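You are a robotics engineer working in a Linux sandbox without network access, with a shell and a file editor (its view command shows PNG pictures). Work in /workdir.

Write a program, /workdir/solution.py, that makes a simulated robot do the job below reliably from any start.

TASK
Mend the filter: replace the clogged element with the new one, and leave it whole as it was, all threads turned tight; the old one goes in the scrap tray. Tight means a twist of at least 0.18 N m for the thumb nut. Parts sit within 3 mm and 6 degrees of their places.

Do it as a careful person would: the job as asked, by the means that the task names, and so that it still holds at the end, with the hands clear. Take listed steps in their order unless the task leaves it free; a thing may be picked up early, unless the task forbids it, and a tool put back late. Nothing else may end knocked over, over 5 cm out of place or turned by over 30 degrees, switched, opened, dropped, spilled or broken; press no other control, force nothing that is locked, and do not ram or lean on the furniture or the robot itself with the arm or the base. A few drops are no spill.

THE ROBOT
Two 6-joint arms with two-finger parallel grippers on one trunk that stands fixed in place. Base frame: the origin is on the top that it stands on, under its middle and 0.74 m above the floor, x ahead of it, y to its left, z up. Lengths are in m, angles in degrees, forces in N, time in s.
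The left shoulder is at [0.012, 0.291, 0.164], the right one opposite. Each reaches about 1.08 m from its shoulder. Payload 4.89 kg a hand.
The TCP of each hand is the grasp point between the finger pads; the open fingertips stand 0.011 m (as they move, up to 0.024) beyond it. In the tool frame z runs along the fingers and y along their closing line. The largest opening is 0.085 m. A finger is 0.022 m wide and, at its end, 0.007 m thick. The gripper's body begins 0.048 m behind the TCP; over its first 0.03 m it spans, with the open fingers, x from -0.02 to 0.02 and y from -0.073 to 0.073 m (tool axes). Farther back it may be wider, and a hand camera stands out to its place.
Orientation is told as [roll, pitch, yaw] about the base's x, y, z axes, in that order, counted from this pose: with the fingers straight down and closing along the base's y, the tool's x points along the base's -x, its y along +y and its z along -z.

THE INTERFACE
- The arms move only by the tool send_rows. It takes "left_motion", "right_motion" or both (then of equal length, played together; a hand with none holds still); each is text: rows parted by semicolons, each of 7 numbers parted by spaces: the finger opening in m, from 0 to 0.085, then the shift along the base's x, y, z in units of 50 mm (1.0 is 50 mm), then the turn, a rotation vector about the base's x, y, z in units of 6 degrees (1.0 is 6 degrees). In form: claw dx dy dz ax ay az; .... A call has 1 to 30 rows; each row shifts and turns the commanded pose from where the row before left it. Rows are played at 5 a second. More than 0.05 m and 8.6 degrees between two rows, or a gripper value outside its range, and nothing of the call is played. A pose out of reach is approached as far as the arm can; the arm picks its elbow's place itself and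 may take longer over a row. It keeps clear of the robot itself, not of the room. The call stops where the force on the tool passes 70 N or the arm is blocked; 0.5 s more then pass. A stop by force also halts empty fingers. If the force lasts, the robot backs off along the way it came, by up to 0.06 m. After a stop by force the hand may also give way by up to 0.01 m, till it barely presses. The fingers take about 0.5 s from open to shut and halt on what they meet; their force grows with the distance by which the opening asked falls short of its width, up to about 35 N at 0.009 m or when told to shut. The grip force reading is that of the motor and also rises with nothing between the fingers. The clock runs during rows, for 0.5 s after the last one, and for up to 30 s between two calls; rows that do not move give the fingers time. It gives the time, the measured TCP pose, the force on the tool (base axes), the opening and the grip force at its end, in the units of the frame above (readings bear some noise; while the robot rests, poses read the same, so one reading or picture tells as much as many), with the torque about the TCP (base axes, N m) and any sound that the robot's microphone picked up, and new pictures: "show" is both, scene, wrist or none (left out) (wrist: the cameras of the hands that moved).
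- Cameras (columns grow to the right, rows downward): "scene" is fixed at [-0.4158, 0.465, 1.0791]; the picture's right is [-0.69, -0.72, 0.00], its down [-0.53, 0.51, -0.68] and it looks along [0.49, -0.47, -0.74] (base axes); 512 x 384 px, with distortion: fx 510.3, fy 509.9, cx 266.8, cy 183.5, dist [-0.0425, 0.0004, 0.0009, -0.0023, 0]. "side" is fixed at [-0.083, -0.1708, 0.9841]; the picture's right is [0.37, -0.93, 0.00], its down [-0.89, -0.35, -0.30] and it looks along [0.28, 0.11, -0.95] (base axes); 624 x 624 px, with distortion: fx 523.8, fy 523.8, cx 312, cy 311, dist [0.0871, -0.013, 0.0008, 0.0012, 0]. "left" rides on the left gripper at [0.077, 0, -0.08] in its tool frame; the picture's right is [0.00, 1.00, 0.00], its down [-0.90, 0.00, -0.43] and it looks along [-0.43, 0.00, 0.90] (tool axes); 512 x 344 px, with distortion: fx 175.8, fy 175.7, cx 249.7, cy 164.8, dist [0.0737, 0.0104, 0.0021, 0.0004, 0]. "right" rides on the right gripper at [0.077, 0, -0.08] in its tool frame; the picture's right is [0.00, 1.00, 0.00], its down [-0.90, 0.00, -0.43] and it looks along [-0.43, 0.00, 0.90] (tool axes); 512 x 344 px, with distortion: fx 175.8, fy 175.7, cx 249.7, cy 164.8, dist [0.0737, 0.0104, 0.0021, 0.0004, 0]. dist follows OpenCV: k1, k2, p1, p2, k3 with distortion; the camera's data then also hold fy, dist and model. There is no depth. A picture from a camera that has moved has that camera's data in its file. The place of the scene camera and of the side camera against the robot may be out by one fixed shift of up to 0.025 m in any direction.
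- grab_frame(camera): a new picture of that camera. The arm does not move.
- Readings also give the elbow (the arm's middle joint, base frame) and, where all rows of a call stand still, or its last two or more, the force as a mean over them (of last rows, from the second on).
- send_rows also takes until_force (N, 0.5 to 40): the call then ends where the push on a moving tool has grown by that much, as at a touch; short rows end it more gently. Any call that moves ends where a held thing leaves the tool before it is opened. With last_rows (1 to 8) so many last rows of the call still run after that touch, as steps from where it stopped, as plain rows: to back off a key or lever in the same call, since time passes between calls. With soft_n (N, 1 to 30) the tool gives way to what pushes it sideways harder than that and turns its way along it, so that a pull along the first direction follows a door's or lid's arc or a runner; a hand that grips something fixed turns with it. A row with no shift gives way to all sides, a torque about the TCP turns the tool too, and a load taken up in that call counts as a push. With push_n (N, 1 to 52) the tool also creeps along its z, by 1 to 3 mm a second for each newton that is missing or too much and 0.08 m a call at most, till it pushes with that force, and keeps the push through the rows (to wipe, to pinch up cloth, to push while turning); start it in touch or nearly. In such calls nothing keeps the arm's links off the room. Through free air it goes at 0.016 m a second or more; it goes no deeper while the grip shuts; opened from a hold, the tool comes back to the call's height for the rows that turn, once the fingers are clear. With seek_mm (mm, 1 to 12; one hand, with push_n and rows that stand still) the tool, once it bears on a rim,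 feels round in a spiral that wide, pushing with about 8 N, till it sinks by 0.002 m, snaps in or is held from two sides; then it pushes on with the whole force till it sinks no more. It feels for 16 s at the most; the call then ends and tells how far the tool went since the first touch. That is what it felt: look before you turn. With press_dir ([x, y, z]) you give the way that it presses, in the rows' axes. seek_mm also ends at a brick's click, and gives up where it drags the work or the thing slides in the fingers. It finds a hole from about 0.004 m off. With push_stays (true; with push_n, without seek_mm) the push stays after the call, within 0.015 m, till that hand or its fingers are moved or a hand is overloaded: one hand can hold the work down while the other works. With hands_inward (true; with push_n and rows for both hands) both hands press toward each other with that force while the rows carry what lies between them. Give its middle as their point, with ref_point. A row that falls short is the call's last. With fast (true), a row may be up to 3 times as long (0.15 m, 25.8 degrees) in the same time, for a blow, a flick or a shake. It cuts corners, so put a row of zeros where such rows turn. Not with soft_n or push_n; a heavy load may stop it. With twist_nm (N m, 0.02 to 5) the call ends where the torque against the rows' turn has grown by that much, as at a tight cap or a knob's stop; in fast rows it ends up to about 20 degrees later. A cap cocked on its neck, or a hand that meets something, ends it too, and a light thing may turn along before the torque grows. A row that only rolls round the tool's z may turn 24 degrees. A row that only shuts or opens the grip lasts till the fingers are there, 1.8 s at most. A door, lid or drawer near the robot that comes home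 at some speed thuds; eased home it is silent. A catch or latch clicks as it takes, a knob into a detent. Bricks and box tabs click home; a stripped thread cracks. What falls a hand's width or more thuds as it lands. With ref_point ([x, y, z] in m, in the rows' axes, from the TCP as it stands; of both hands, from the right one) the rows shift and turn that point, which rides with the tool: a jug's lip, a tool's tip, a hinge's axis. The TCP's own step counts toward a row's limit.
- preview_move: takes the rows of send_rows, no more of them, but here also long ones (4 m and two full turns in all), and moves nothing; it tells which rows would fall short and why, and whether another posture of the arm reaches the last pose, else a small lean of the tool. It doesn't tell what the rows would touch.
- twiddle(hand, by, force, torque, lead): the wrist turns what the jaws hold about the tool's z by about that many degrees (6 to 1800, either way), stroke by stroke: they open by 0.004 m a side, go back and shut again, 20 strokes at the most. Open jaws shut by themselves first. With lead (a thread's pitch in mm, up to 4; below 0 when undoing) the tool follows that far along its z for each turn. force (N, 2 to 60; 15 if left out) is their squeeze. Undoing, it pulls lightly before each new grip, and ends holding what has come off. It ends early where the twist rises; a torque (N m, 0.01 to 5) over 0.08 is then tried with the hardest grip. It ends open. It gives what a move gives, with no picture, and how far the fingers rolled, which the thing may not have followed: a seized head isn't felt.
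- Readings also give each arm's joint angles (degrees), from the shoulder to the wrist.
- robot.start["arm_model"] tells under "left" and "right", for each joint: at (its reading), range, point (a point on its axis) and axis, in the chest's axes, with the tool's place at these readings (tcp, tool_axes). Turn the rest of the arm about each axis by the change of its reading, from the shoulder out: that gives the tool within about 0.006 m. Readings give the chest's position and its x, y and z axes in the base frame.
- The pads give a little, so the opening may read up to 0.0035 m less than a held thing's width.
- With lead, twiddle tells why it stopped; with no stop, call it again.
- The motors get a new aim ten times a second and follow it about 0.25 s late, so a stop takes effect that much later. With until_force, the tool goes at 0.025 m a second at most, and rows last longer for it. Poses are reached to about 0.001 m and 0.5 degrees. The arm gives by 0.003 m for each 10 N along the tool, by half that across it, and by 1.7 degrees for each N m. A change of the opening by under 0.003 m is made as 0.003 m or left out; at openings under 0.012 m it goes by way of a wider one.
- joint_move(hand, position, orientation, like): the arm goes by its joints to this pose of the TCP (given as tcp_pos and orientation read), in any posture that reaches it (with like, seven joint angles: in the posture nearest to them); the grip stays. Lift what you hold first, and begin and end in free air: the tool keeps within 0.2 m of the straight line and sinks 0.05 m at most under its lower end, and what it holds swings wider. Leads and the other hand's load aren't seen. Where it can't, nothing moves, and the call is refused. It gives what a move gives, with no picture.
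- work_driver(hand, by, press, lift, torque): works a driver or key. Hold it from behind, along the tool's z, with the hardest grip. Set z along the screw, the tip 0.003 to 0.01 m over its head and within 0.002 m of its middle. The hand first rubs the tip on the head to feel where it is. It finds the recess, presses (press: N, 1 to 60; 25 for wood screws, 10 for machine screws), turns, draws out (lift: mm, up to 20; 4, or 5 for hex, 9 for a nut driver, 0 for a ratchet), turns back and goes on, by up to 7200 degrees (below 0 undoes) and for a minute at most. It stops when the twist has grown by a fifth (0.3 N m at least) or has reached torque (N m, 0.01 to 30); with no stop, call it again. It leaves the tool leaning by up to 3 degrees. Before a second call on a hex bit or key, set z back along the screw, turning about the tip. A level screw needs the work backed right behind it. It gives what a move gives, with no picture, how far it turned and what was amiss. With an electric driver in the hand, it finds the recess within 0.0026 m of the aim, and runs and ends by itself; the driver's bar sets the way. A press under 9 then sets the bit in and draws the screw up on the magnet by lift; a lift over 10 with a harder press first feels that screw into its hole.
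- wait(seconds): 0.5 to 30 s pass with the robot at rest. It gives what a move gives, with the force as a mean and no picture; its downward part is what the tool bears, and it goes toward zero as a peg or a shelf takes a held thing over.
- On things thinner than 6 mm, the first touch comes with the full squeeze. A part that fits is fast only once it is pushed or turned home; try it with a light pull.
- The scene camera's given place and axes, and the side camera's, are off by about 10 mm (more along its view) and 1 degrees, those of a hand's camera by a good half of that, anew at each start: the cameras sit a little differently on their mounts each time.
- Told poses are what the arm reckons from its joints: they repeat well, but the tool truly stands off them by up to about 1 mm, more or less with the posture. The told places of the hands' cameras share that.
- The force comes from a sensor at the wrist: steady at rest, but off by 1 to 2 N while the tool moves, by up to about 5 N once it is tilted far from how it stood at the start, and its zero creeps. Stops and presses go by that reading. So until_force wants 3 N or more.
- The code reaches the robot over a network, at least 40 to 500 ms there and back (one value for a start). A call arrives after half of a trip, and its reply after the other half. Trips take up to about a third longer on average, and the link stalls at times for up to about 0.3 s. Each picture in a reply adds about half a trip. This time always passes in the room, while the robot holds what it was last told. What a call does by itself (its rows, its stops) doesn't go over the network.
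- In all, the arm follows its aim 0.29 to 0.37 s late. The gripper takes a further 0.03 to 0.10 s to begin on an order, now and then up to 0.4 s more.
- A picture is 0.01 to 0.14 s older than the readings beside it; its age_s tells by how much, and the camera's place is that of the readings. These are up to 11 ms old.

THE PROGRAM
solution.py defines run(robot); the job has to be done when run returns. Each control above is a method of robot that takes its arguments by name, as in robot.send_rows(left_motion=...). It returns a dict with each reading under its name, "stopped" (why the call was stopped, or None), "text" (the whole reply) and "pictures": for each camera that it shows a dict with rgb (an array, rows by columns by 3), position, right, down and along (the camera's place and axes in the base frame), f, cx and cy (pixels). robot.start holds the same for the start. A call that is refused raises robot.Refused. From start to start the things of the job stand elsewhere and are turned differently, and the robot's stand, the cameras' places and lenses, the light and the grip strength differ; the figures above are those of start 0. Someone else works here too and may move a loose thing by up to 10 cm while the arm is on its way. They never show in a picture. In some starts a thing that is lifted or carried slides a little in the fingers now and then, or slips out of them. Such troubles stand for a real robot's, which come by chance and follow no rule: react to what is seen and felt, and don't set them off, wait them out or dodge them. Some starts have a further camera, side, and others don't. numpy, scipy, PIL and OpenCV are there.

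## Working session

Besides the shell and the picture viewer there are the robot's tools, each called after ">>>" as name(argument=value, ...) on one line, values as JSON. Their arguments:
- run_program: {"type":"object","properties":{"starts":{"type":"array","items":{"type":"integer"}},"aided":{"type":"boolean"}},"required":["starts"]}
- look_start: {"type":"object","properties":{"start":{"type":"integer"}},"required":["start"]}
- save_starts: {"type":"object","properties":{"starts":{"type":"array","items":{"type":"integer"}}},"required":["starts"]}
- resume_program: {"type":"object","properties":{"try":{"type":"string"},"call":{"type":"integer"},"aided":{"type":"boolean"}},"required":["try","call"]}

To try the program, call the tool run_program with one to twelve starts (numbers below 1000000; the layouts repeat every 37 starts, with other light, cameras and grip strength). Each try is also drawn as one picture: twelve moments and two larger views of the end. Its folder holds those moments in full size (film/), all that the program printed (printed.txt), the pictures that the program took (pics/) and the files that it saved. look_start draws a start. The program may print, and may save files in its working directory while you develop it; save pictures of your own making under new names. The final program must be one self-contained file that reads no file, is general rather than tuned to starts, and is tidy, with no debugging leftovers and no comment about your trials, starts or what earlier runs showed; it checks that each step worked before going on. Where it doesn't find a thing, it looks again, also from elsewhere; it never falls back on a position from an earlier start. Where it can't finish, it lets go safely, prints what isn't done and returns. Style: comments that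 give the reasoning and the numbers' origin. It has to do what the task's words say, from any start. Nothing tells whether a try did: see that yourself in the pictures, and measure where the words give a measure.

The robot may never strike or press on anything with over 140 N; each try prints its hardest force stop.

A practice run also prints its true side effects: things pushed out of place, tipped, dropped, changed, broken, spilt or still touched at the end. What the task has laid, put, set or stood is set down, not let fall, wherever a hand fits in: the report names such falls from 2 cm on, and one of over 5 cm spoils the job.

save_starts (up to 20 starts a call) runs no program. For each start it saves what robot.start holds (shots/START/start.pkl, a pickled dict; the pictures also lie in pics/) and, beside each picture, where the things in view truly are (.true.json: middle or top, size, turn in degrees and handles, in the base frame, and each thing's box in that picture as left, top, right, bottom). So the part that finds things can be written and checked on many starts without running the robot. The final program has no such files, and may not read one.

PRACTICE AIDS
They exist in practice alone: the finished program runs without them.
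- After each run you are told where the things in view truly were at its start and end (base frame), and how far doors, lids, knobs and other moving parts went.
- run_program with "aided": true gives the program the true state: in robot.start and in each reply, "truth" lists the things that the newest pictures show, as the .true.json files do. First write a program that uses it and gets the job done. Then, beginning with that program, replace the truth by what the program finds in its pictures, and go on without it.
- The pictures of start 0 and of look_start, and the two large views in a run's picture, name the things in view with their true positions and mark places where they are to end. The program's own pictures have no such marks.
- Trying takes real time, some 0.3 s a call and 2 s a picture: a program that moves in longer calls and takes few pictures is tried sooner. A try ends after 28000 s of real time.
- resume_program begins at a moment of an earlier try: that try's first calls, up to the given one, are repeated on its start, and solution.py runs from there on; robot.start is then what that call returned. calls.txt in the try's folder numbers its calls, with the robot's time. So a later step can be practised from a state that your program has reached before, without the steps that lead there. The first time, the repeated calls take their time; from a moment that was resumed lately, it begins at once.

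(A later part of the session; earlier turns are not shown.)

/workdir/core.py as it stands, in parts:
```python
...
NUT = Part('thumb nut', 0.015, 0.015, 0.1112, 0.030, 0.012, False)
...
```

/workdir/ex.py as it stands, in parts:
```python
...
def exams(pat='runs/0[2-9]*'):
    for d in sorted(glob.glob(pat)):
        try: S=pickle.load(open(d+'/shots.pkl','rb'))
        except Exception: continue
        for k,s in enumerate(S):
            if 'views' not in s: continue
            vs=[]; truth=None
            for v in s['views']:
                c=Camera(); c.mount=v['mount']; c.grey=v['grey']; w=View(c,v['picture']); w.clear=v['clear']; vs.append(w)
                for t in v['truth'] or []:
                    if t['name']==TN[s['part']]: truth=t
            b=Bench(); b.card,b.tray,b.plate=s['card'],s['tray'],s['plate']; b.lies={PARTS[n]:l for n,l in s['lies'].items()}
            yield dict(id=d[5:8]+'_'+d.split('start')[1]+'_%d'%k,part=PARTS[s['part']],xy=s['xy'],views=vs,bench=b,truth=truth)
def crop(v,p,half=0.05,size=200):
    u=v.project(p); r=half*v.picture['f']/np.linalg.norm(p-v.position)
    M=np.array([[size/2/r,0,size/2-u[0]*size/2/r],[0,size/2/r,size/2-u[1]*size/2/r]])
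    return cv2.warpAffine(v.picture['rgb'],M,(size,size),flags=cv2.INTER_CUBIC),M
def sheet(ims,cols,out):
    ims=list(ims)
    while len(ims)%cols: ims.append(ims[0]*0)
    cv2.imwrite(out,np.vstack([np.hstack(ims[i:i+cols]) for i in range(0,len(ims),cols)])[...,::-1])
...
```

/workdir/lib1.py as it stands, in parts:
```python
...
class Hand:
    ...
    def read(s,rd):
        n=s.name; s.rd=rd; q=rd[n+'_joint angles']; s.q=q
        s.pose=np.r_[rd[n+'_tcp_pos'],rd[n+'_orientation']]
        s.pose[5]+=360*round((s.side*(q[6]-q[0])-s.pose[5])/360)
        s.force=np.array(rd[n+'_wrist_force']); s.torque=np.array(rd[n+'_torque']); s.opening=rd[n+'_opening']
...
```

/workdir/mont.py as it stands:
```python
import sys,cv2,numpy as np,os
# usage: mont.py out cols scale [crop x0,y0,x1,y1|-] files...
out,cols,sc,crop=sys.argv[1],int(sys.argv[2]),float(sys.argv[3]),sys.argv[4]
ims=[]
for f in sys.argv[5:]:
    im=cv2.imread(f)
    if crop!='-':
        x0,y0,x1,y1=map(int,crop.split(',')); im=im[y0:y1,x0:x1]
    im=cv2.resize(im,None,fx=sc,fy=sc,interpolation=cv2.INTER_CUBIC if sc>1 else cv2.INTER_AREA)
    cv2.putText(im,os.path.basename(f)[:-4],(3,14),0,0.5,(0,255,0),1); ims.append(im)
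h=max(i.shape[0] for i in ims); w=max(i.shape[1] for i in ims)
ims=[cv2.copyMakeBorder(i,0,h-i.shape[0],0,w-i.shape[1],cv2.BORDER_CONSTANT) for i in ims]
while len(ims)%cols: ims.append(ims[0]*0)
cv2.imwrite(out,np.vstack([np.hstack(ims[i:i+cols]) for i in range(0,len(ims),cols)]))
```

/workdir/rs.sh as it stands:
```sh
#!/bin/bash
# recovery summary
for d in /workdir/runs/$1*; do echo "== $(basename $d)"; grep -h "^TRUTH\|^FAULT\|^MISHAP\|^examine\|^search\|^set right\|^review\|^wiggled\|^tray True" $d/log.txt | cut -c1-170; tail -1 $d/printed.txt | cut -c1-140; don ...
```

>>> run_program(starts=[2,4,5,7,8,9,11,12], aided=true)

```text
start 2: the program ran to its end; ended at 955 s after 511 calls; force stops 0; side effects: none; picture: runs/029_start2/film.png
truly, at the start (base frame, m): new element middle [0.046, 0.08, 0.024], turned -176.0 degrees; spring seat middle [0.145, -0.01, 0.086], turned -90.0 degrees; filter bowl middle [0.145, -0.01, 0.064], turned -90.0 degrees; thumb nut middle [0.145, -0.01, 0.104], turned -90.0 degrees; clogged element middle [0.145, -0.01, 0.056], turned -90.0 degrees; scrap tray top [0.074, -0.191, 0.004], turned -117.0 degrees; light switch rocker middle [0.534, 0.2, 0.453], turned to 7.0 degrees (shut -7.0, open 7.0); filter leaflet middle [0.353, -0.075, 0.133], turned -89.0 degrees
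truly, at the end (base frame, m): new element middle [0.145, -0.01, 0.056], turned -177.0 degrees; spring seat middle [0.146, -0.01, 0.086], turned -61.0 degrees; filter bowl middle [0.145, -0.011, 0.064], turned -90.0 degrees; thumb nut middle [0.145, -0.01, 0.104], turned -55.0 degrees; clogged element middle [0.073, -0.181, 0.028], turned 160.0 degrees; scrap tray top [0.074, -0.191, 0.004], turned -117.0 degrees; filter leaflet middle [0.353, -0.075, 0.133], turned -89.0 degrees
truly, parts that move: light switch rocker turns from -7 (shut) to 7 (open) degrees: 7 at the start, 7 to 7 on the way, 7 at the end
FAULT lifted spring seat ('aside', array([0.015, 0.007]))
Trying again: the spring seat has left the fingers.
   ! 261.5 [204.7, -13.7, 76.0] stopped in row 10 (left hand): the held thing left the tool; the commanded pose is now the measured one
Trying again: the spring seat has left the fingers.
FAULT lifted clogged element ('aside', array([0.019, 0.017]))
Trying again: the clogged element has left the fingers.
Trying again: the new element does not stand where it should.
FAULT lifted new element ('tilt', 55)
Trying again: the new element has left the fingers.
FAULT over stud thumb nut ('aside', array([-0.001, -0.039]))
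Trying again: the thumb nut has left the fingers.
Done: the filter is whole, its nut is tight and the old element is in the tray.

start 4: the program ran to its end; ended at 235 s after 140 calls; force stops 0; side effects: none; picture: runs/029_start4/film.png
truly, at the start (base frame, m): new element middle [0.139, 0.092, 0.024], turned 84.0 degrees; filter bowl middle [0.145, -0.01, 0.064], turned -90.0 degrees; thumb nut middle [0.145, -0.01, 0.104], turned -90.0 degrees; clogged element middle [0.145, -0.01, 0.056], turned -90.0 degrees; scrap tray top [0.063, -0.189, 0.004], turned -105.0 degrees; filter leaflet middle [0.398, -0.123, 0.133], turned -96.0 degrees
truly, at the end (base frame, m): new element middle [0.139, 0.092, 0.024], turned 84.0 degrees; spring seat middle [0.145, -0.01, 0.086], turned -90.0 degrees; filter bowl middle [0.145, -0.01, 0.064], turned -90.0 degrees; thumb nut middle [0.204, 0.001, 0.008], turned 58.0 degrees; clogged element middle [0.145, -0.01, 0.056], turned -90.0 degrees; scrap tray top [0.063, -0.189, 0.004], turned -105.0 degrees; light switch rocker middle [0.533, 0.2, 0.453], turned to 7.0 degrees (shut -7.0, open 7.0)
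truly, parts that move: light switch rocker turns from -7 (shut) to 7 (open) degrees: 7 at the start, 7 to 7 on the way, 7 at the end
FAULT lifted thumb nut ('aside', array([0.053, 0.011]))
Trying again: the thumb nut has left the fingers.
Trying again: the fingers did not find the thumb nut.
Stopped: neither arm can get at the thumb nut. Not done: take off the thumb nut, take off the bowl, take off the spring seat, scrap the clogged element, fit the new element, fit the spring seat, fit the bowl, fit the thumb nut.

start 5: the program ran to its end; ended at 637 s after 303 calls; force stops 0; side effects: none; picture: runs/029_start5/film.png
truly, at the start (base frame, m): new element middle [0.066, 0.075, 0.024], turned 98.0 degrees; spring seat middle [0.145, -0.01, 0.086], turned -90.0 degrees; filter bowl middle [0.145, -0.01, 0.064], turned -90.0 degrees; thumb nut middle [0.145, -0.01, 0.104], turned -90.0 degrees; clogged element middle [0.145, -0.01, 0.056], turned -90.0 degrees; scrap tray top [0.141, -0.16, 0.004], turned -74.0 degrees; light switch rocker middle [0.533, 0.2, 0.453], turned to 7.0 degrees (shut -7.0, open 7.0); filter leaflet middle [0.355, -0.014, 0.133], turned -92.0 degrees
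truly, at the end (base frame, m): new element middle [0.067, 0.074, 0.02], turned 72.0 degrees; spring seat middle [0.084, 0.159, 0.006], turned -90.0 degrees; filter bowl middle [0.204, 0.16, 0.032], turned -90.0 degrees; thumb nut middle [0.144, 0.1, 0.008], turned 5.0 degrees; clogged element middle [0.141, -0.16, 0.028], turned -159.0 degrees; scrap tray top [0.141, -0.16, 0.004], turned -74.0 degrees; light switch rocker middle [0.533, 0.2, 0.453], turned to 7.0 degrees (shut -7.0, open 7.0); filter leaflet middle [0.355, -0.014, 0.133], turned -92.0 degrees
truly, parts that move: light switch rocker turns from -7 (shut) to 7 (open) degrees: 7 at the start, 7 to 7 on the way, 7 at the end
FAULT lifted clogged element ('aside', array([ 0.028, -0.012]))
Trying again: the clogged element has left the fingers.
FAULT lifted new element ('tilt', 55)
Trying again: the new element has left the fingers.
Stopped: neither arm can get at the new element. Not done: fit the new element, fit the spring seat, fit the bowl, fit the thumb nut.

start 7: the program ran to its end; ended at 710 s after 320 calls; force stops 0; side effects: none; picture: runs/029_start7/film.png
truly, at the start (base frame, m): new element middle [0.107, 0.21, 0.024], turned -171.0 degrees; spring seat middle [0.145, -0.01, 0.086], turned -90.0 degrees; filter bowl middle [0.145, -0.01, 0.064], turned -90.0 degrees; thumb nut middle [0.145, -0.01, 0.104], turned -90.0 degrees; clogged element middle [0.145, -0.01, 0.056], turned -90.0 degrees; scrap tray top [0.27, -0.24, 0.004], turned -51.0 degrees; scrap tray middle [0.27, -0.24, 0.013], turned -51.0 degrees; filter leaflet middle [0.352, 0.087, 0.133], turned -91.0 degrees
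truly, at the end (base frame, m): 
FAULT above thumb nut ('tilt', 60)
Trying again: the thumb nut has left the fingers.
FAULT above bowl ('tilt', 60)
Trying again: the bowl has left the fingers.
FAULT lifted spring seat ('aside', array([ 0.014, -0.018]))
Trying again: the spring seat has left the fingers.
FAULT lifted new element ('tilt', 55)
Trying again: the new element has left the fingers.
Stopped: lost. Not done: fit the new element, fit the spring seat, fit the bowl, fit the thumb nut.

start 8: the program ran to its end; ended at 1019 s after 489 calls; force stops 0; side effects: none; picture: runs/029_start8/film.png
truly, at the start (base frame, m): new element middle [0.122, 0.229, 0.024], turned 145.0 degrees; spring seat middle [0.145, 0.09, 0.086], turned -90.0 degrees; filter bowl middle [0.145, 0.09, 0.064], turned -90.0 degrees; thumb nut middle [0.145, 0.09, 0.104], turned -90.0 degrees; clogged element middle [0.145, 0.09, 0.056], turned -90.0 degrees; scrap tray top [0.113, -0.188, 0.004], turned -121.0 degrees; light switch rocker middle [0.534, 0.3, 0.453], turned to 7.0 degrees (shut -7.0, open 7.0); grease tin middle [0.255, -0.535, 0.012], turned -90.0 degrees; scrap tray middle [0.113, -0.188, 0.013], turned -121.0 degrees; bolt carton middle [0.17, -0.53, 0.012], turned -95.0 degrees; filter leaflet middle [0.389, 0.098, 0.133], turned -79.0 degrees
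truly, at the end (base frame, m): new element middle [0.145, 0.091, 0.056], turned 138.0 degrees; spring seat middle [0.145, 0.09, 0.086], turned 38.0 degrees; filter bowl middle [0.145, 0.091, 0.064], turned -76.0 degrees; thumb nut middle [0.145, 0.09, 0.104], turned -62.0 degrees; clogged element middle [0.113, -0.185, 0.028], turned 76.0 degrees; scrap tray top [0.113, -0.188, 0.004], turned -121.0 degrees; filter leaflet middle [0.389, 0.098, 0.133], turned -79.0 degrees; light switch rocker middle [0.534, 0.3, 0.453], turned to 7.0 degrees (shut -7.0, open 7.0)
truly, parts that move: light switch rocker turns from -7 (shut) to 7 (open) degrees: 7 at the start, 7 to 7 on the way, 7 at the end; brown box lid flap turns from 90 (shut) to 0 (open) degrees: 0 at the start, 0 to 0 on the way, 0 at the end
FAULT lifted bowl ('aside', array([ 0.017, -0.002]))
Trying again: the bowl has left the fingers.
FAULT lifted spring seat ('aside', array([ 0.011, -0.021]))
Trying again: the spring seat has left the fingers.
FAULT lifted clogged element ('aside', array([-0.005,  0.05 ]))
Trying again: the clogged element has left the fingers.
Trying again: the spring seat does not stand where it should.
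FAULT over stud thumb nut ('aside', array([ 0.03 , -0.009]))
Trying again: the thumb nut has left the fingers.
Done: the filter is whole, its nut is tight and the old element is in the tray.

start 9: the program ran to its end; ended at 230 s after 118 calls; force stops 0; side effects: none; picture: runs/029_start9/film.png
truly, at the start (base frame, m): new element middle [0.161, 0.22, 0.024], turned -84.0 degrees; spring seat middle [0.145, -0.01, 0.086], turned -90.0 degrees; filter bowl middle [0.145, -0.01, 0.064], turned -90.0 degrees; thumb nut middle [0.145, -0.01, 0.104], turned -90.0 degrees; clogged element middle [0.145, -0.01, 0.056], turned -90.0 degrees; scrap tray top [0.049, -0.218, 0.004], turned -76.0 degrees; filter leaflet middle [0.359, -0.04, 0.133], turned -86.0 degrees
truly, at the end (base frame, m): new element middle [0.161, 0.22, 0.024], turned -84.0 degrees; spring seat middle [0.145, -0.01, 0.086], turned -90.0 degrees; filter bowl middle [0.145, -0.01, 0.064], turned -90.0 degrees; thumb nut middle [0.213, 0.139, 0.008], turned -114.0 degrees; clogged element middle [0.145, -0.01, 0.056], turned -90.0 degrees; scrap tray top [0.049, -0.218, 0.004], turned -76.0 degrees; light switch rocker middle [0.534, 0.2, 0.453], turned to 7.0 degrees (shut -7.0, open 7.0); filter leaflet middle [0.359, -0.04, 0.133], turned -86.0 degrees
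truly, parts that move: light switch rocker turns from -7 (shut) to 7 (open) degrees: 7 at the start, 7 to 7 on the way, 7 at the end
FAULT above thumb nut ('tilt', 60)
Trying again: the thumb nut has left the fingers.
Stopped: lost. Not done: take off the thumb nut, take off the bowl, take off the spring seat, scrap the clogged element, fit the new element, fit the spring seat, fit the bowl, fit the thumb nut.

start 11: the program ran to its end; ended at 523 s after 274 calls; force stops 0; side effects: none; picture: runs/029_start11/film.png
truly, at the start (base frame, m): new element middle [0.101, 0.146, 0.024], turned 67.0 degrees; spring seat middle [0.145, -0.01, 0.086], turned -90.0 degrees; filter bowl middle [0.145, -0.01, 0.064], turned -90.0 degrees; thumb nut middle [0.145, -0.01, 0.104], turned -90.0 degrees; clogged element middle [0.145, -0.01, 0.056], turned -90.0 degrees; scrap tray top [0.137, -0.191, 0.004], turned -112.0 degrees; filter leaflet middle [0.416, -0.027, 0.133], turned -91.0 degrees; scrap tray middle [0.137, -0.191, 0.013], turned -112.0 degrees
truly, at the end (base frame, m): new element middle [0.106, 0.144, 0.02], turned -25.0 degrees; spring seat middle [0.241, 0.041, 0.006], turned -24.0 degrees; filter bowl middle [0.166, 0.105, 0.032], turned -97.0 degrees; thumb nut middle [0.226, -0.044, 0.008], turned -38.0 degrees; clogged element middle [0.143, -0.188, 0.028], turned -65.0 degrees; scrap tray top [0.137, -0.191, 0.004], turned -112.0 degrees; scrap tray middle [0.137, -0.191, 0.013], turned -112.0 degrees; filter leaflet middle [0.416, -0.027, 0.133], turned -91.0 degrees
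FAULT lifted bowl ('aside', array([-0.   , -0.013]))
Trying again: the bowl has left the fingers.
FAULT above spring seat ('tilt', 60)
Trying again: the spring seat has left the fingers.
FAULT lifted clogged element ('aside', array([0.027, 0.025]))
Trying again: the clogged element has left the fingers.
FAULT lifted new element ('tilt', 55)
Trying again: the new element has left the fingers.
Stopped: the right arm did not get where it was sent: it fell short. Not done: fit the new element, fit the spring seat, fit the bowl, fit the thumb nut.

start 12: the program ran to its end; ended at 291 s after 160 calls; force stops 0; side effects: ff worn was dropped, not set down; picture: runs/029_start12/film.png
truly, at the start (base frame, m): new element middle [0.047, 0.102, 0.024], turned 69.0 degrees; spring seat middle [0.145, -0.01, 0.086], turned -90.0 degrees; filter bowl middle [0.145, -0.01, 0.064], turned -90.0 degrees; thumb nut middle [0.145, -0.01, 0.104], turned -90.0 degrees; clogged element middle [0.145, -0.01, 0.056], turned -90.0 degrees; scrap tray top [0.11, -0.242, 0.004], turned -92.0 degrees; filter leaflet middle [0.364, 0.015, 0.133], turned -97.0 degrees
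truly, at the end (base frame, m): new element middle [0.047, 0.102, 0.024], turned 69.0 degrees; spring seat middle [0.095, -0.116, 0.006], turned -90.0 degrees; filter bowl middle [0.191, -0.128, 0.032], turned -90.0 degrees; thumb nut middle [0.144, 0.103, 0.008], turned 19.0 degrees; clogged element middle [0.053, 0.056, 0.02], turned 25.0 degrees; scrap tray top [0.11, -0.242, 0.004], turned -92.0 degrees; filter leaflet middle [0.364, 0.015, 0.133], turned -97.0 degrees
FAULT lifted clogged element ('aside', array([-0.003,  0.055]))
Trying again: the clogged element has left the fingers.
Stopped: neither arm can get at the clogged element. Not done: scrap the clogged element, fit the new element, fit the spring seat, fit the bowl, fit the thumb nut.
```

```bash
cd /workdir; ./rs.sh 029 | grep -v "^MISHAP.*left the f\|^Stopped\|^Done" | sed 's/array//; s/np.float64//g; s/  */ /g' | cut -c1-150
```

```text
== 029_start11
FAULT lifted bowl ('aside', ([-0. , -0.013]))
TRUTH ([0.146, -0.014, 0.077], -87.0, 14)
examine bowl [144.1, -11.7] [146.5, -15.2, 76.9] [ 0.05 -0.23 0.97] 0.59
FAULT above spring seat ('tilt', 60)
TRUTH ([0.238, 0.075, 0.006], -34.0, 0)
examine spring seat [237.0, 74.2] [238.2, 74.3, 6.7] [0.02 0.02 1. ] 0.85
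FAULT lifted clogged element ('aside', ([0.027, 0.025]))
TRUTH ([0.265, -0.018, 0.02], 150.0, 90)
examine clogged element [260.6, -25.6] [265.2, -19.5, 18.3] [-0.5 -0.87 0.02] 0.61
set right clogged element left [260.5, -27.6, 34.2] [ 0. -20. 60.] 0.04 [50. 19.] [51.0, -111.6, 43.5] [ 0. 50. -140.]
TRUTH ([0.049, -0.112, 0.024], -65.0, 180)
examine clogged element [45.6, -121.6] [50.7, -110.9, 27.2] [-0.08 -0.05 1. ] 0.52
FAULT lifted new element ('tilt', 55)
== 029_start12
FAULT lifted clogged element ('aside', ([-0.003, 0.055]))
TRUTH ([0.053, 0.056, 0.02], 25.0, 90)
examine clogged element [53.7, 51.5] [54.2, 54.9, 24.8] [ 0.42 -0.82 0.39] 0.44
review clogged element [54.2, 54.9] [157.8, -6.7] 0.39
== 029_start2
FAULT lifted spring seat ('aside', ([0.015, 0.007]))
TRUTH ([0.222, 0.112, 0.006], 110.0, 0)
examine spring seat [218.0, 114.3] [221.8, 112.5, 6.9] [0.03 0. 1. ] 0.78
TRUTH ([0.21, 0.015, 0.006], 70.0, 0)
examine spring seat [212.7, 12.0] [210.1, 15.4, 6.9] [ 0.03 -0.01 1. ] 0.81
FAULT lifted clogged element ('aside', ([0.019, 0.017]))
TRUTH ([0.214, 0.026, 0.02], -55.0, 90)
examine clogged element [209.5, 30.2] [213.8, 26.6, 19.3] [-0.82 -0.56 0.04] 0.55
set right clogged element left [221.5, 31.8, 34.7] [ 0. 20. 34.] 0.04 [-35. 37.] [220.7, 201.5, 47.7] [ 0. -35. -130.]
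TRUTH ([0.232, 0.214, 0.024], 160.0, 0)
examine clogged element [233.7, 216.1] [231.6, 215.1, 24.0] [ 0.03 -0. 1. ] 0.79
MISHAP the new element does not stand where it should
TRUTH ([0.005, 0.162, 0.024], -178.0, 0)
examine new element [8.9, 172.3] [4.8, 162.9, 24.4] [0.02 0.01 1. ] 0.95
FAULT lifted new element ('tilt', 55)
TRUTH ([0.007, 0.162, 0.02], 132.0, 90)
examine new element [-1.6, 154.5] [7.2, 162.5, 20.7] [-0.75 -0.67 0. ] 0.93
set right new element left [-2.9, 153.6, 36.1] [ 0. -35. 42.] 0.04 [50. 5.] [201.1, 182.9, 40.4] [ 0. 50. 50.]
TRUTH ([0.193, 0.173, 0.024], -177.0, 0)
examine new element [193.6, 178.4] [192.6, 173.2, 24.4] [0.02 0.02 1. ] 0.94
FAULT over stud thumb nut ('aside', ([-0.001, -0.039]))
TRUTH ([0.175, -0.151, 0.008], 120.0, 180)
examine thumb nut [176.1, -149.6] [174.7, -150.4, 6.7] [ 0.05 0.06 -1. ] 0.58
set right thumb nut left [169.5, -149.3, 26.1] [ 0. -20. -12.] 0.03 [ 50. 112.] [103.9, 126.8, 28.4] [ 0. 50. -190.]
set right thumb nut right [182.3, -145.6, 25.8] [ 0. 35. 33.] 0.03 [-35. 106.] [134.5, 135.4, 31.4] [ 0. -35. -50.]
TRUTH ([0.139, 0.129, 0.015], 40.0, 90)
examine thumb nut [143.3, 123.4] [139.2, 127.1, 4.6] [-0. -0.01 -1. ] 0.35
set right thumb nut right [144.4, 119.8, 24.7] [ 0. -35. 126.] 0.03 [50. 95.] [129.2, 124.4, 26.3] [ 0. 50. 140.]
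TRUTH ([0.133, 0.121, 0.008], 49.0, 0)
examine thumb nut [134.2, 130.0] [129.9, 116.0, 4.7] [ 0.01 -0.01 1. ] 0.27
== 029_start4
FAULT lifted thumb nut ('aside', ([0.053, 0.011]))
TRUTH ([0.204, 0.001, 0.008], 58.0, 0)
examine thumb nut [196.5, 12.3] [219.1, 12.4, 13.6] [-0.8 -0.5 0.32] 0.29
set right thumb nut left [224.2, 15.5, 29.3] [ 0. 0. -148.] 0.03 [-35. 36.] [256.8, 89.1, 25.7] [ 0. -35. -110.]
MISHAP the fingers did not find the thumb nut
TRUTH ([0.204, 0.001, 0.008], 58.0, 0)
examine thumb nut [209.5, -0.6] [180.5, -6.4, 22.4] [ 0.84 0.05 -0.54] 0.44
review thumb nut [180.5, -6.4] [115.2, -217.3] 0.58
== 029_start5
FAULT lifted clogged element ('aside', ([ 0.028, -0.012]))
TRUTH ([0.208, -0.036, 0.023], -115.0, 97)
examine clogged element [216.0, -35.0] [207.8, -36.1, 22.3] [-0.9 0.42 0.12] 0.58
set right clogged element left [221.3, -42.4, 34.8] [ 0. 20. -25.] 0.04 [-35. 42.] [25.3, -150.9, 50.6] [ 0. -35. -140.]
TRUTH ([0.0, -0.158, 0.02], 119.0, 90)
examine clogged element [-0.4, -163.8] [0.8, -155.5, 20.2] [-0.87 -0.5 0.02] 0.6
set right clogged element right [13.8, -148.0, 33.7] [ 0. -20. 210.] 0.04 [50. 21.] [30.5, -107.8, 48.3] [ 0. 50. -30.]
TRUTH ([0.037, -0.115, 0.024], -149.0, 180)
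examine clogged element [34.6, -118.6] [38.4, -112.9, 25.8] [0.02 0.02 1. ] 0.53
FAULT lifted new element ('tilt', 55)
TRUTH ([0.067, 0.074, 0.02], 72.0, 90)
examine new element [66.7, 71.1] [66.4, 73.8, 20.1] [ 0.95 -0.31 0. ] 0.77
set right new element left [88.5, 66.5, 28.7] [ 0. -35. -198.] 0.04 [50. 5.] [20.8, -109.6, 49.5] [ 0. 50. -120.]
set right new element right [88.5, 66.5, 28.7] [ 0. -35. 162.] 0.04 [50. 5.] [18.4, -119.2, 49.5] [ 0. 50. 210.]
set right new element left [88.5, 66.5, 28.7] [ 0. 35. -18.] 0.04 [-35. 20.] [24.0, -104.1, 54.2] [ 0. -35. -240.]
set right new element right [88.5, 66.5, 28.7] [ 0. 35. -18.] 0.04 [-35. 20.] [23.9, -128.0, 54.2] [ 0. -35. 20.]
set right new element left [68.3, 79.5, 33.4] [ 0. 0. -108.] 0.048 [ 0 100] [28.6, -184.1, 33.4] [ 0. 0. -140.]
set right new element left [68.3, 79.5, 33.4] [ 0. 0. -108.] 0.048 [ 0 100] [31.4, -184.1, 33.4] [ 0. 0. -40.]
set right new element right [68.8, 81.1, 31.0] [ 0. 35. 72.] 0.048 [ 0 100] [12.0, -152.0, 33.4] [ 0. 0. 130.]
set right new element right [68.8, 81.1, 31.0] [ 0. 35. 72.] 0.048 [ 0 100] [12.0, -128.0, 33.4] [ 0. 0. 120.]
set right new element left [66.4, 73.8, 33.4] [ 0. 0. -108.] 0.048 [ 0 100] [36.0, -188.0, 33.4] [ 0. 0. -120.]
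set right new element left [66.4, 73.8, 33.4] [ 0. 0. -108.] 0.048 [ 0 100] [24.0, -188.0, 33.4] [ 0. 0. -80.]
== 029_start7
FAULT above thumb nut ('tilt', 60)
TRUTH ([0.179, -0.13, 0.008], 5.0, 0)
examine thumb nut [174.3, -130.1] [179.4, -130.1, 7.7] [-0.04 0.1 0.99] 0.4
FAULT above bowl ('tilt', 60)
TRUTH ([0.057, 0.115, 0.027], 156.0, 90)
examine bowl [50.3, 112.7] [55.7, 114.6, 33.7] [ 0.38 0.92 -0.11] 0.5
set right bowl right [65.3, 138.0, 42.0] [ 0. 35. 68.] 0.053 [-35. 26.] [143.4, 112.7, 67.3] [ 0. -35. 130.]
TRUTH ([0.15, 0.102, 0.032], 149.0, 0)
examine bowl [143.6, 92.8] [150.0, 102.4, 32.0] [-0.01 0.01 1. ] 0.78
FAULT lifted spring seat ('aside', ([ 0.014, -0.018]))
TRUTH ([0.234, -0.079, 0.006], -78.0, 0)
examine spring seat [227.7, -77.6] [234.5, -78.6, 5.7] [0.07 0.03 1. ] 0.78
set right spring seat right [223.5, -78.6, 28.0] [ 0. -20. 0.] 0.03 [-20. 0.] [70.3, -95.8, 28.0] [ 0. -20. 160.]
TRUTH ([0.058, -0.091, 0.006], 83.0, 0)
examine spring seat [57.1, -103.6] [58.6, -90.8, 7.1] [-0. -0.01 1. ] 0.91
FAULT lifted new element ('tilt', 55)
TRUTH ([0.116, 0.229, 0.02], -113.0, 90)
examine new element [115.8, 229.6] [116.3, 229.7, 21.2] [ 0.92 -0.4 0.01] 0.79
set right new element right [99.5, 237.0, 33.0] [ 0. -35. -23.] 0.04 [50. 6.] [69.6, -95.5, 45.2] [ 0. 50. -20.]
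set right new element right [104.0, 235.1, 36.4] [ 0. -35. -23.] 0.04 [50. 6.] [72.2, -87.0, 40.6] [ 0. 50. -30.]
set right new element right [94.9, 239.0, 29.6] [ 0. -35. -23.] 0.04 [50. 6.] [66.0, -94.2, 49.8] [ 0. 50. -20.]
set right new element right [130.1, 223.8, 35.0] [ 0. -20. 157.] 0.04 [50. 19.] [67.4, -94.7, 48.1] [ 0. 50. -20.]
TRUTH None
== 029_start8
FAULT lifted bowl ('aside', ([ 0.017, -0.002]))
TRUTH ([0.147, 0.087, 0.078], -73.0, 13)
examine bowl [154.5, 83.7] [148.2, 86.9, 75.9] [ 0.11 -0.17 0.98] 0.69
FAULT lifted spring seat ('aside', ([ 0.011, -0.021]))
TRUTH ([0.219, 0.045, 0.006], 27.0, 180)
examine spring seat [218.8, 52.2] [220.4, 44.9, 5.1] [ 0.1 0. -1. ] 0.83
set right spring seat right [225.8, 45.1, 26.2] [ 0. 20. 2.] 0.03 [-35. 120.] [28.9, 172.3, 27.8] [ 0. -35. -60.]
TRUTH ([0.035, 0.162, 0.011], -23.0, 124)
examine spring seat [33.5, 163.8] [35.2, 161.1, 10.5] [ 0.42 -0.72 -0.55] 0.78
set right spring seat right [39.7, 153.3, 27.0] [ 0. 35. -60.] 0.03 [-35. 53.] [29.8, 170.8, 29.7] [ 0. -35. -60.]
TRUTH ([0.029, 0.167, 0.006], 104.0, 0)
examine spring seat [20.8, 168.8] [28.6, 166.8, 6.4] [0.04 0. 1. ] 0.9
FAULT lifted clogged element ('aside', ([-0.005, 0.05 ]))
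TRUTH ([0.114, 0.192, 0.02], -120.0, 90)
examine clogged element [112.8, 191.2] [115.5, 192.4, 18.3] [ 0.87 -0.49 0.06] 0.48
set right clogged element right [115.5, 192.4, 31.6] [ 0. 0. 61.] 0.048 [ 0 100] [48.0, 184.0, 34.6] [ 0. 0. 80.]
TRUTH ([0.05, 0.196, 0.02], 80.0, 90)
examine clogged element [40.9, 203.8] [50.1, 196.4, 17.7] [-0.98 0.17 0. ] 0.74
set right clogged element right [35.3, 199.0, 31.5] [ 0. -20. -10.] 0.04 [50. 20.] [50.7, 95.3, 48.2] [ 0. 50. 70.]
TRUTH ([0.052, 0.101, 0.024], 86.0, 0)
examine clogged element [40.8, 100.6] [48.0, 100.9, 30.2] [0.02 0.09 1. ] 0.56
MISHAP the spring seat does not stand where it should
TRUTH ([0.23, 0.007, 0.006], 99.0, 0)
examine spring seat [227.4, 14.8] [229.5, 6.9, 6.6] [-0.03 0.03 1. ] 0.84
FAULT over stud thumb nut ('aside', ([ 0.03 , -0.009]))
TRUTH ([0.253, 0.133, 0.008], 104.0, 0)
examine thumb nut [248.7, 120.7] [253.5, 132.2, 6.3] [-0.12 0.02 0.99] 0.37
== 029_start9
FAULT above thumb nut ('tilt', 60)
TRUTH ([0.221, 0.083, 0.008], -114.0, 180)
examine thumb nut [233.6, 87.1] [222.0, 123.5, 12.0] [ 0.43 -0.9 0.01] 0.09
```

```bash
cd /workdir; tail -32 runs/029_start7/log.txt | grep -v "true " | cut -c1-330; echo; grep -v "true " runs/029_start11/log.txt | tail -7 | cut -c1-420; echo;  grep -A60 "^FAULT" runs/029_start9/log.txt | grep -v "true [^t]" | cut -c1-200 | head -24
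```

```text
tray False [-3.6, 0.6] 0.76
set right new element right [99.5, 237.0, 33.0] [  0. -35. -23.] 0.04 [50.  6.] [69.6, -95.5, 45.2] [  0.  50. -20.]
set right new element right [104.0, 235.1, 36.4] [  0. -35. -23.] 0.04 [50.  6.] [72.2, -87.0, 40.6] [  0.  50. -30.]
set right new element right [94.9, 239.0, 29.6] [  0. -35. -23.] 0.04 [50.  6.] [66.0, -94.2, 49.8] [  0.  50. -20.]
set right new element right [130.1, 223.8, 35.0] [  0. -20. 157.] 0.04 [50. 19.] [67.4, -94.7, 48.1] [  0.  50. -20.]
    r 662.1 [160.7, -0.0, 279.6] [-0.2, -0.4, 180.1] err [0.4, 0.0, -0.2] F [0.3, 0.2, 0.2] Tz 0.05 op 0.0579 
  travel [104.0, 32.3] 9.3 2 [[160.3, -0.0, 279.8], [130.1, 223.8, 279.8], [130.1, 223.8, 85.0]]
    r 665.5 [130.3, 223.5, 85.2] [-0.2, -20.3, 156.5] err [0.2, -0.3, 0.2] F [0.1, -1.0, 1.3] Tz 0.01 op 0.0579 
    r 666.6 [130.5, 223.5, 65.3] [-0.2, -20.3, 156.5] err [0.4, -0.3, 0.3] F [0.0, -1.2, 1.3] Tz 0.0 op 0.0579 
    r 670.8 [130.8, 223.7, 35.0] [-0.2, -20.3, 156.5] err [0.7, -0.1, -0.0] F [0.2, -1.3, 1.0] Tz 0.0 op 0.0579 {'until_force': 6}
    r 672.1 [130.8, 223.8, 35.2] [-0.2, -20.3, 156.5] err [0.4, 0.1, 0.2] F [0.1, -1.3, 1.1] Tz -0.02 op 0.0396 
    r 673.7 [130.9, 223.7, 49.6] [-0.2, -20.3, 156.5] err [0.5, -0.0, -0.4] F [0.3, -1.2, 0.3] Tz -0.01 op 0.0396 
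  travel [15.8, 16.1] 1.5 2 [[130.6, 223.7, 49.8], [128.3, 212.4, 51.9], [126.1, 201.0, 51.9], [123.8, 189.6, 58.2], [121.6, 178.2, 63.1], [119.3, 166.9, 101.9], [117.0, 155.5, 124.8], [108.0, 110.0, 124.8], [105.8, 98.6, 151.9], [94.5, 41.8, 151.9], [92.2, 30.4, 183.2], [74.2, -60.6, 183.2], [71.9, -72.0, 151.9], [69.7, -83.3, 
    r 683.3 [66.5, -95.1, 63.2] [0.1, 49.8, -19.9] err [-0.9, -0.4, 0.1] F [-1.1, -2.4, 1.2] Tz -0.21 op 0.0396 
    r 686.0 [66.2, -94.9, 49.4] [0.1, 49.8, -19.9] err [-1.2, -0.2, 9.3] F [-0.9, -2.8, 2.2] Tz -0.24 op 0.0396 {'until_force': 4} stopped in row 9 (right hand): the force on the tool changed by as much as was asked; the commanded pose now lies on the row's line, as far along as t
stand new element True 1.3
    r 687.3 [66.2, -94.9, 49.4] [0.1, 49.8, -19.9] err [0.0, 0.0, 0.0] F [-0.8, -2.9, 1.4] Tz -0.25 op 0.0585 
    r 689.2 [66.0, -95.3, 98.9] [-0.1, 50.0, -19.7] err [-0.2, -0.4, -0.5] F [-0.5, -2.8, 0.9] Tz -0.27 op 0.0585 
  travel [27.3, 104.0] 4.3 2 [[66.1, -95.1, 99.2], [66.1, -95.1, 280.0], [160.0, 0.0, 280.0]]
    r 697.4 [161.3, -0.4, 280.7] [-0.1, 0.2, 180.2] err [1.3, -0.4, 0.7] F [0.6, -0.2, 0.4] Tz 0.03 op 0.0585 
  travel [104.0, 104.0] 81.0 2 [[160.7, -0.2, 280.3], [160.0, 140.0, 280.3], [160.0, 140.0, 280.0]]
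    r 700.2 [160.5, 140.5, 280.1] [-0.1, 0.2, 180.2] err [0.5, 0.5, 0.1] F [0.6, -0.2, 0.3] Tz 0.04 op 0.0585 
  travel [104.0, 104.0] 81.0 2 [[160.2, 140.2, 280.0], [160.0, -140.0, 280.0], [160.0, -140.0, 280.0]]
    r 703.8 [160.3, -140.1, 279.7] [-0.1, 0.2, 180.2] err [0.3, -0.1, -0.3] F [0.8, -0.1, -0.1] Tz 0.04 op 0.0585 
TRUTH None
    r 705.7 [160.4, -140.0, 299.9] [-0.2, -0.1, 180.2] err [0.3, 0.0, 0.0] F [0.3, -0.2, 0.0] Tz 0.03 op 0.0585 
  travel [104.0, 104.0] 81.0 2 [[160.2, -140.0, 299.9], [160.2, -140.0, 360.0], [190.0, -170.0, 360.0]]
    r 709.7 [190.7, -170.3, 360.3] [0.0, -0.3, 90.1] err [0.7, -0.3, 0.3] F [0.4, 0.0, 0.0] Tz 0.04 op 0.0585 

FAULT lifted new element ('tilt', 55)
  travel [14.8, 12.5] 1.6 2 [[100.5, 145.4, 63.4], [100.5, 145.4, 63.4]]
    r 517.3 [100.0, 145.8, 63.8] [0.0, 50.4, 66.8] err [-0.5, 0.4, 0.4] F [1.5, -0.9, -2.0] Tz -0.09 op 0.0389  right hand out of reach, approached as far as the arm can: row 12 (row 12: the arm would meet the other arm; short by 0.0 m and 8.0 degrees)
    r 520.5 [100.0, 145.8, 63.7] [0.0, 50.4, 66.8] err [-0.3, 0.2, 0.1] F [1.6, -0.9, -1.8] Tz -0.11 op 0.0319 
MISHAP the new element has left the fingers
    r 521.5 [100.1, 145.8, 64.7] [0.0, 50.4, 66.8] err [-0.2, 0.2, -48.9] F [1.0, -0.9, -1.5] Tz -0.05 op 0.0319  right hand out of reach, approached as far as the arm can: row 1 (row 1: the arm would meet the other arm; short by 0.011 m and 1.0 degrees)
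    r 522.5 [100.1, 145.8, 64.7] [0.0, 50.4, 66.8] err [0.0, 0.0, -20.0] F [1.1, -1.0, -1.3] Tz -0.06 op 0.0319  right hand out of reach, approached as far as the arm can: row 1 (row 1: the arm would meet the other arm; short by 0.02 m and 5.0 degrees)

FAULT above thumb nut ('tilt', 60)
  travel [15.0, 16.9] 1.2 2 [[144.1, 100.0, 41.7], [144.1, 100.0, 41.7], [144.1, 100.0, 43.8], [144.1, 100.0, 43.8], [144.1, 100.0, 50.1], [144.1, 100.0, 175.1], [144.1, 100.0, 293.8], [144.1, 100.0, 
    l 203.7 [144.3, 100.1, 42.6] [0.0, 60.2, -200.2] err [0.2, 0.1, 0.9] F [-0.8, -0.2, 0.8] Tz 0.08 op 0.0299 
    l 207.0 [144.3, 100.2, 42.6] [0.0, 60.2, -200.2] err [0.1, 0.2, 0.5] F [-0.8, -0.2, 1.1] Tz 0.07 op 0.0177 
MISHAP the thumb nut has left the fingers
    l 209.7 [144.1, 100.1, 92.8] [0.0, 60.2, -200.2] err [-0.1, 0.1, 0.7] F [-0.5, -0.2, 0.3] Tz 0.05 op 0.0177 
  travel [-1000.0, 104.0] -1001.0 3 [[144.2, 100.1, 92.4], [144.2, 100.1, 280.0], [160.0, 0.0, 280.0]]
    l 215.3 [160.4, -0.2, 280.1] [0.2, 0.2, -179.9] err [0.4, -0.2, 0.1] F [-0.3, 0.4, 0.3] Tz 0.0 op 0.0177 
        true thumb nut [0.221, 0.083, 0.008] -114.0 180
TRUTH ([0.221, 0.083, 0.008], -114.0, 180)
  travel [104.0, 14.6] 2.0 2 [[160.2, -0.1, 280.0], [233.6, 87.1, 280.0], [233.6, 87.1, 70.0]]
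    l 219.6 [233.8, 87.4, 70.1] [-0.1, 0.0, -120.0] err [0.2, 0.3, 0.1] F [-0.3, -0.1, 0.8] Tz 0.0 op 0.0177 
        true thumb nut [0.213, 0.139, 0.008] -114.0 180
  travel [14.6, 16.4] 2.0 2 [[233.7, 87.2, 70.0], [233.6, 87.1, 70.0], [233.6, 87.1, 70.0]]
    l 221.8 [233.8, 87.4, 70.1] [-0.1, 0.0, -100.2] err [0.2, 0.3, 0.1] F [0.1, 0.0, 0.6] Tz 0.01 op 0.0177 
        true thumb nut [0.213, 0.139, 0.008] -114.0 180
  travel [16.4, 16.3] 2.0 2 [[233.7, 87.2, 70.0], [233.6, 87.1, 70.0], [233.6, 87.1, 70.0]]
    l 224.2 [233.8, 87.4, 69.9] [-0.1, 0.0, -70.1] err [0.2, 0.3, -0.1] F [0.2, 0.2, 0.2] Tz 0.01 op 0.0177 
        true thumb nut [0.213, 0.139, 0.008] -114.0 180
examine thumb nut [233.6, 87.1] [222.0, 123.5, 12.0] [ 0.43 -0.9   0.01] 0.09
    l 227.2 [233.8, 87.4, 89.9] [-0.1, 0.0, -70.1] err [0.1, 0.2, -0.1] F [0.1, 0.0, -0.2] Tz -0.01 op 0.0177 
  travel [25.8, 104.0] 2.8 2 [[233.7, 87.3, 89.9], [233.7, 87.3, 360.0], [190.0, 170.0, 360.0]]
    l 230.3 [189.7, 169.7, 360.3] [0.1, 0.1, -89.8] err [-0.3, -0.3, 0.3] F [0.0, -0.9, 0.2] Tz 0.0 op 0.0177 
```

```bash
cd /workdir; tail -12 runs/029_start7/log.txt | cut -c1-100 | grep true; ls runs/029_start7/film runs/029_start7/pics | tail -22 | tr '\n' ' '; python3 mont.py v/a.png 2 1.2 - $(ls runs/029_start7/pics/*right.png | tail -3) $(ls runs/029_start7/film/* | tail -1)
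```

```text
319_right.json 319_right.png 321_right.json 321_right.png 332_right.json 332_right.png 334_right.json 334_right.png 336_right.json 336_right.png 338_right.json 338_right.png 340_right.json 340_right.png 343_right.json 343_right.png 362_right.json 362_right.png 364_right.json 364_right.png 366_right.json 366_right.png 
```

View /workdir/v/a.png

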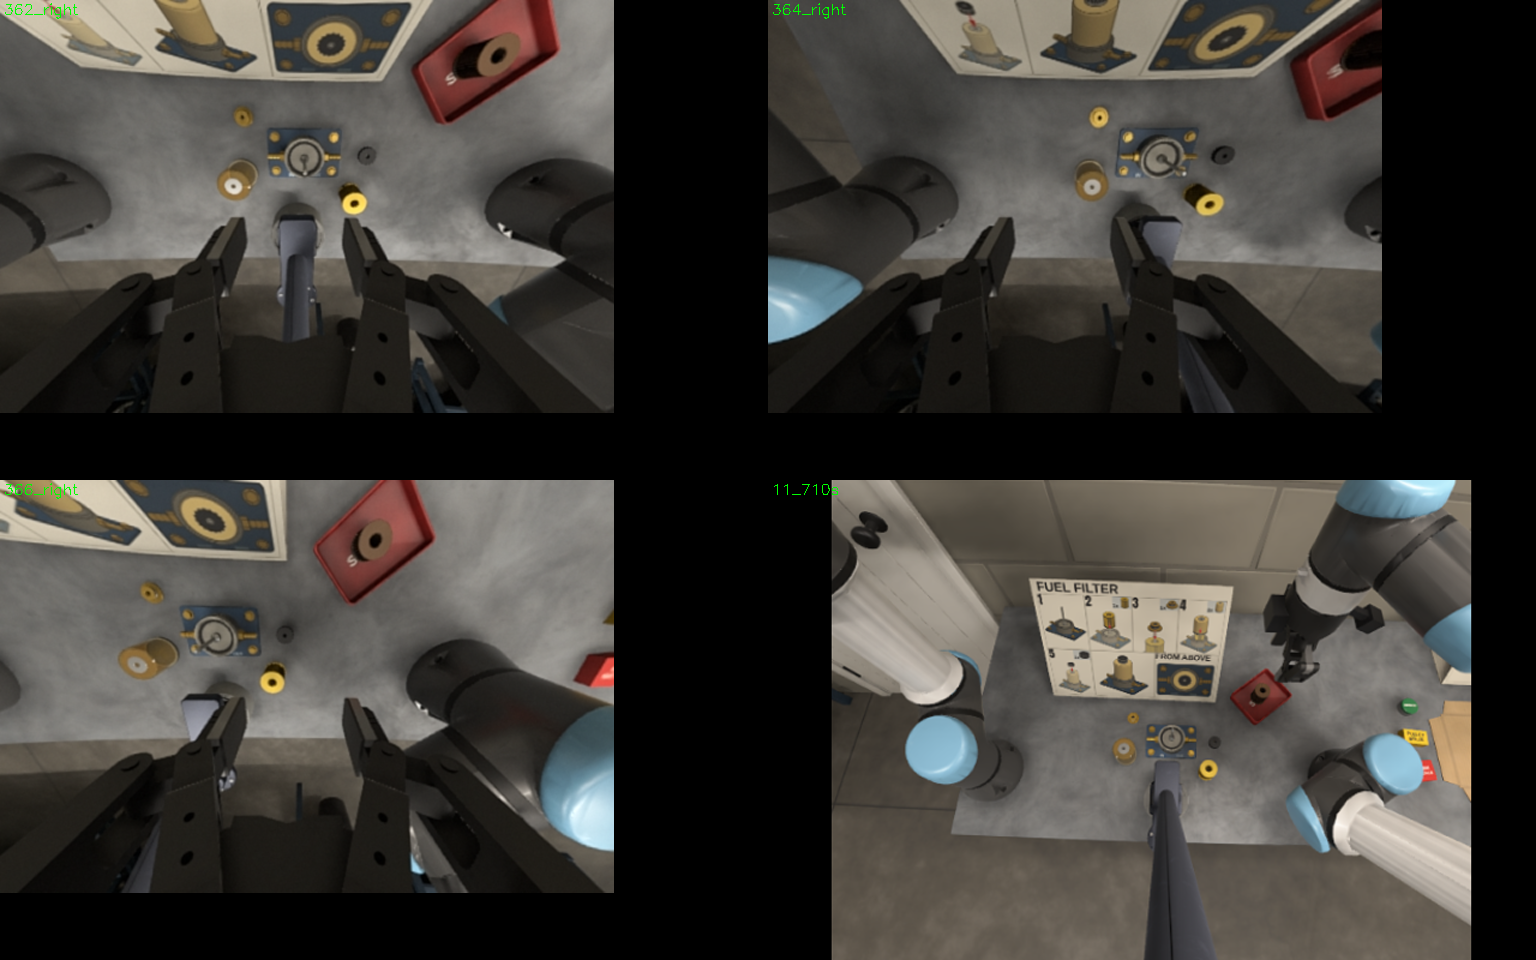

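```bash
cd /workdir; python3 - <<'E'
import re
s=open('ex.py').read()
s=s.replace("yield dict(id=","yield dict(kind=s.get('kind','close'),bare=s.get('bare'),id=")
open('ex.py','w').write(s)
from importlib import reload
from ex import *
ims=[];ids=[]
for e in exams('runs/029*'):
    if e['part'] is NUT and e['truth'] and e['kind']=='close' and np.linalg.norm(e['xy']-e['truth']['centre'][:2])<0.03:
        ids.append((e['id'],e['truth']['tilt']))
        for v in e['views']: ims.append(crop(v,np.array(e['truth']['centre']),0.04,180)[0])
for e in exams('runs/029*'):
    if e['part'] is NUT and e['truth'] and e['kind']=='over':
        ims.append(crop(e['views'][0],np.array(e['truth']['centre']),0.06,180)[0])
print(ids); sheet(ims[:36],9,'v/a.png')
E
```

```text
[('029_2_19', 180), ('029_2_22', 90), ('029_2_24', 0), ('029_4_2', 0), ('029_4_5', 0), ('029_7_1', 0), ('029_8_19', 0)]
```

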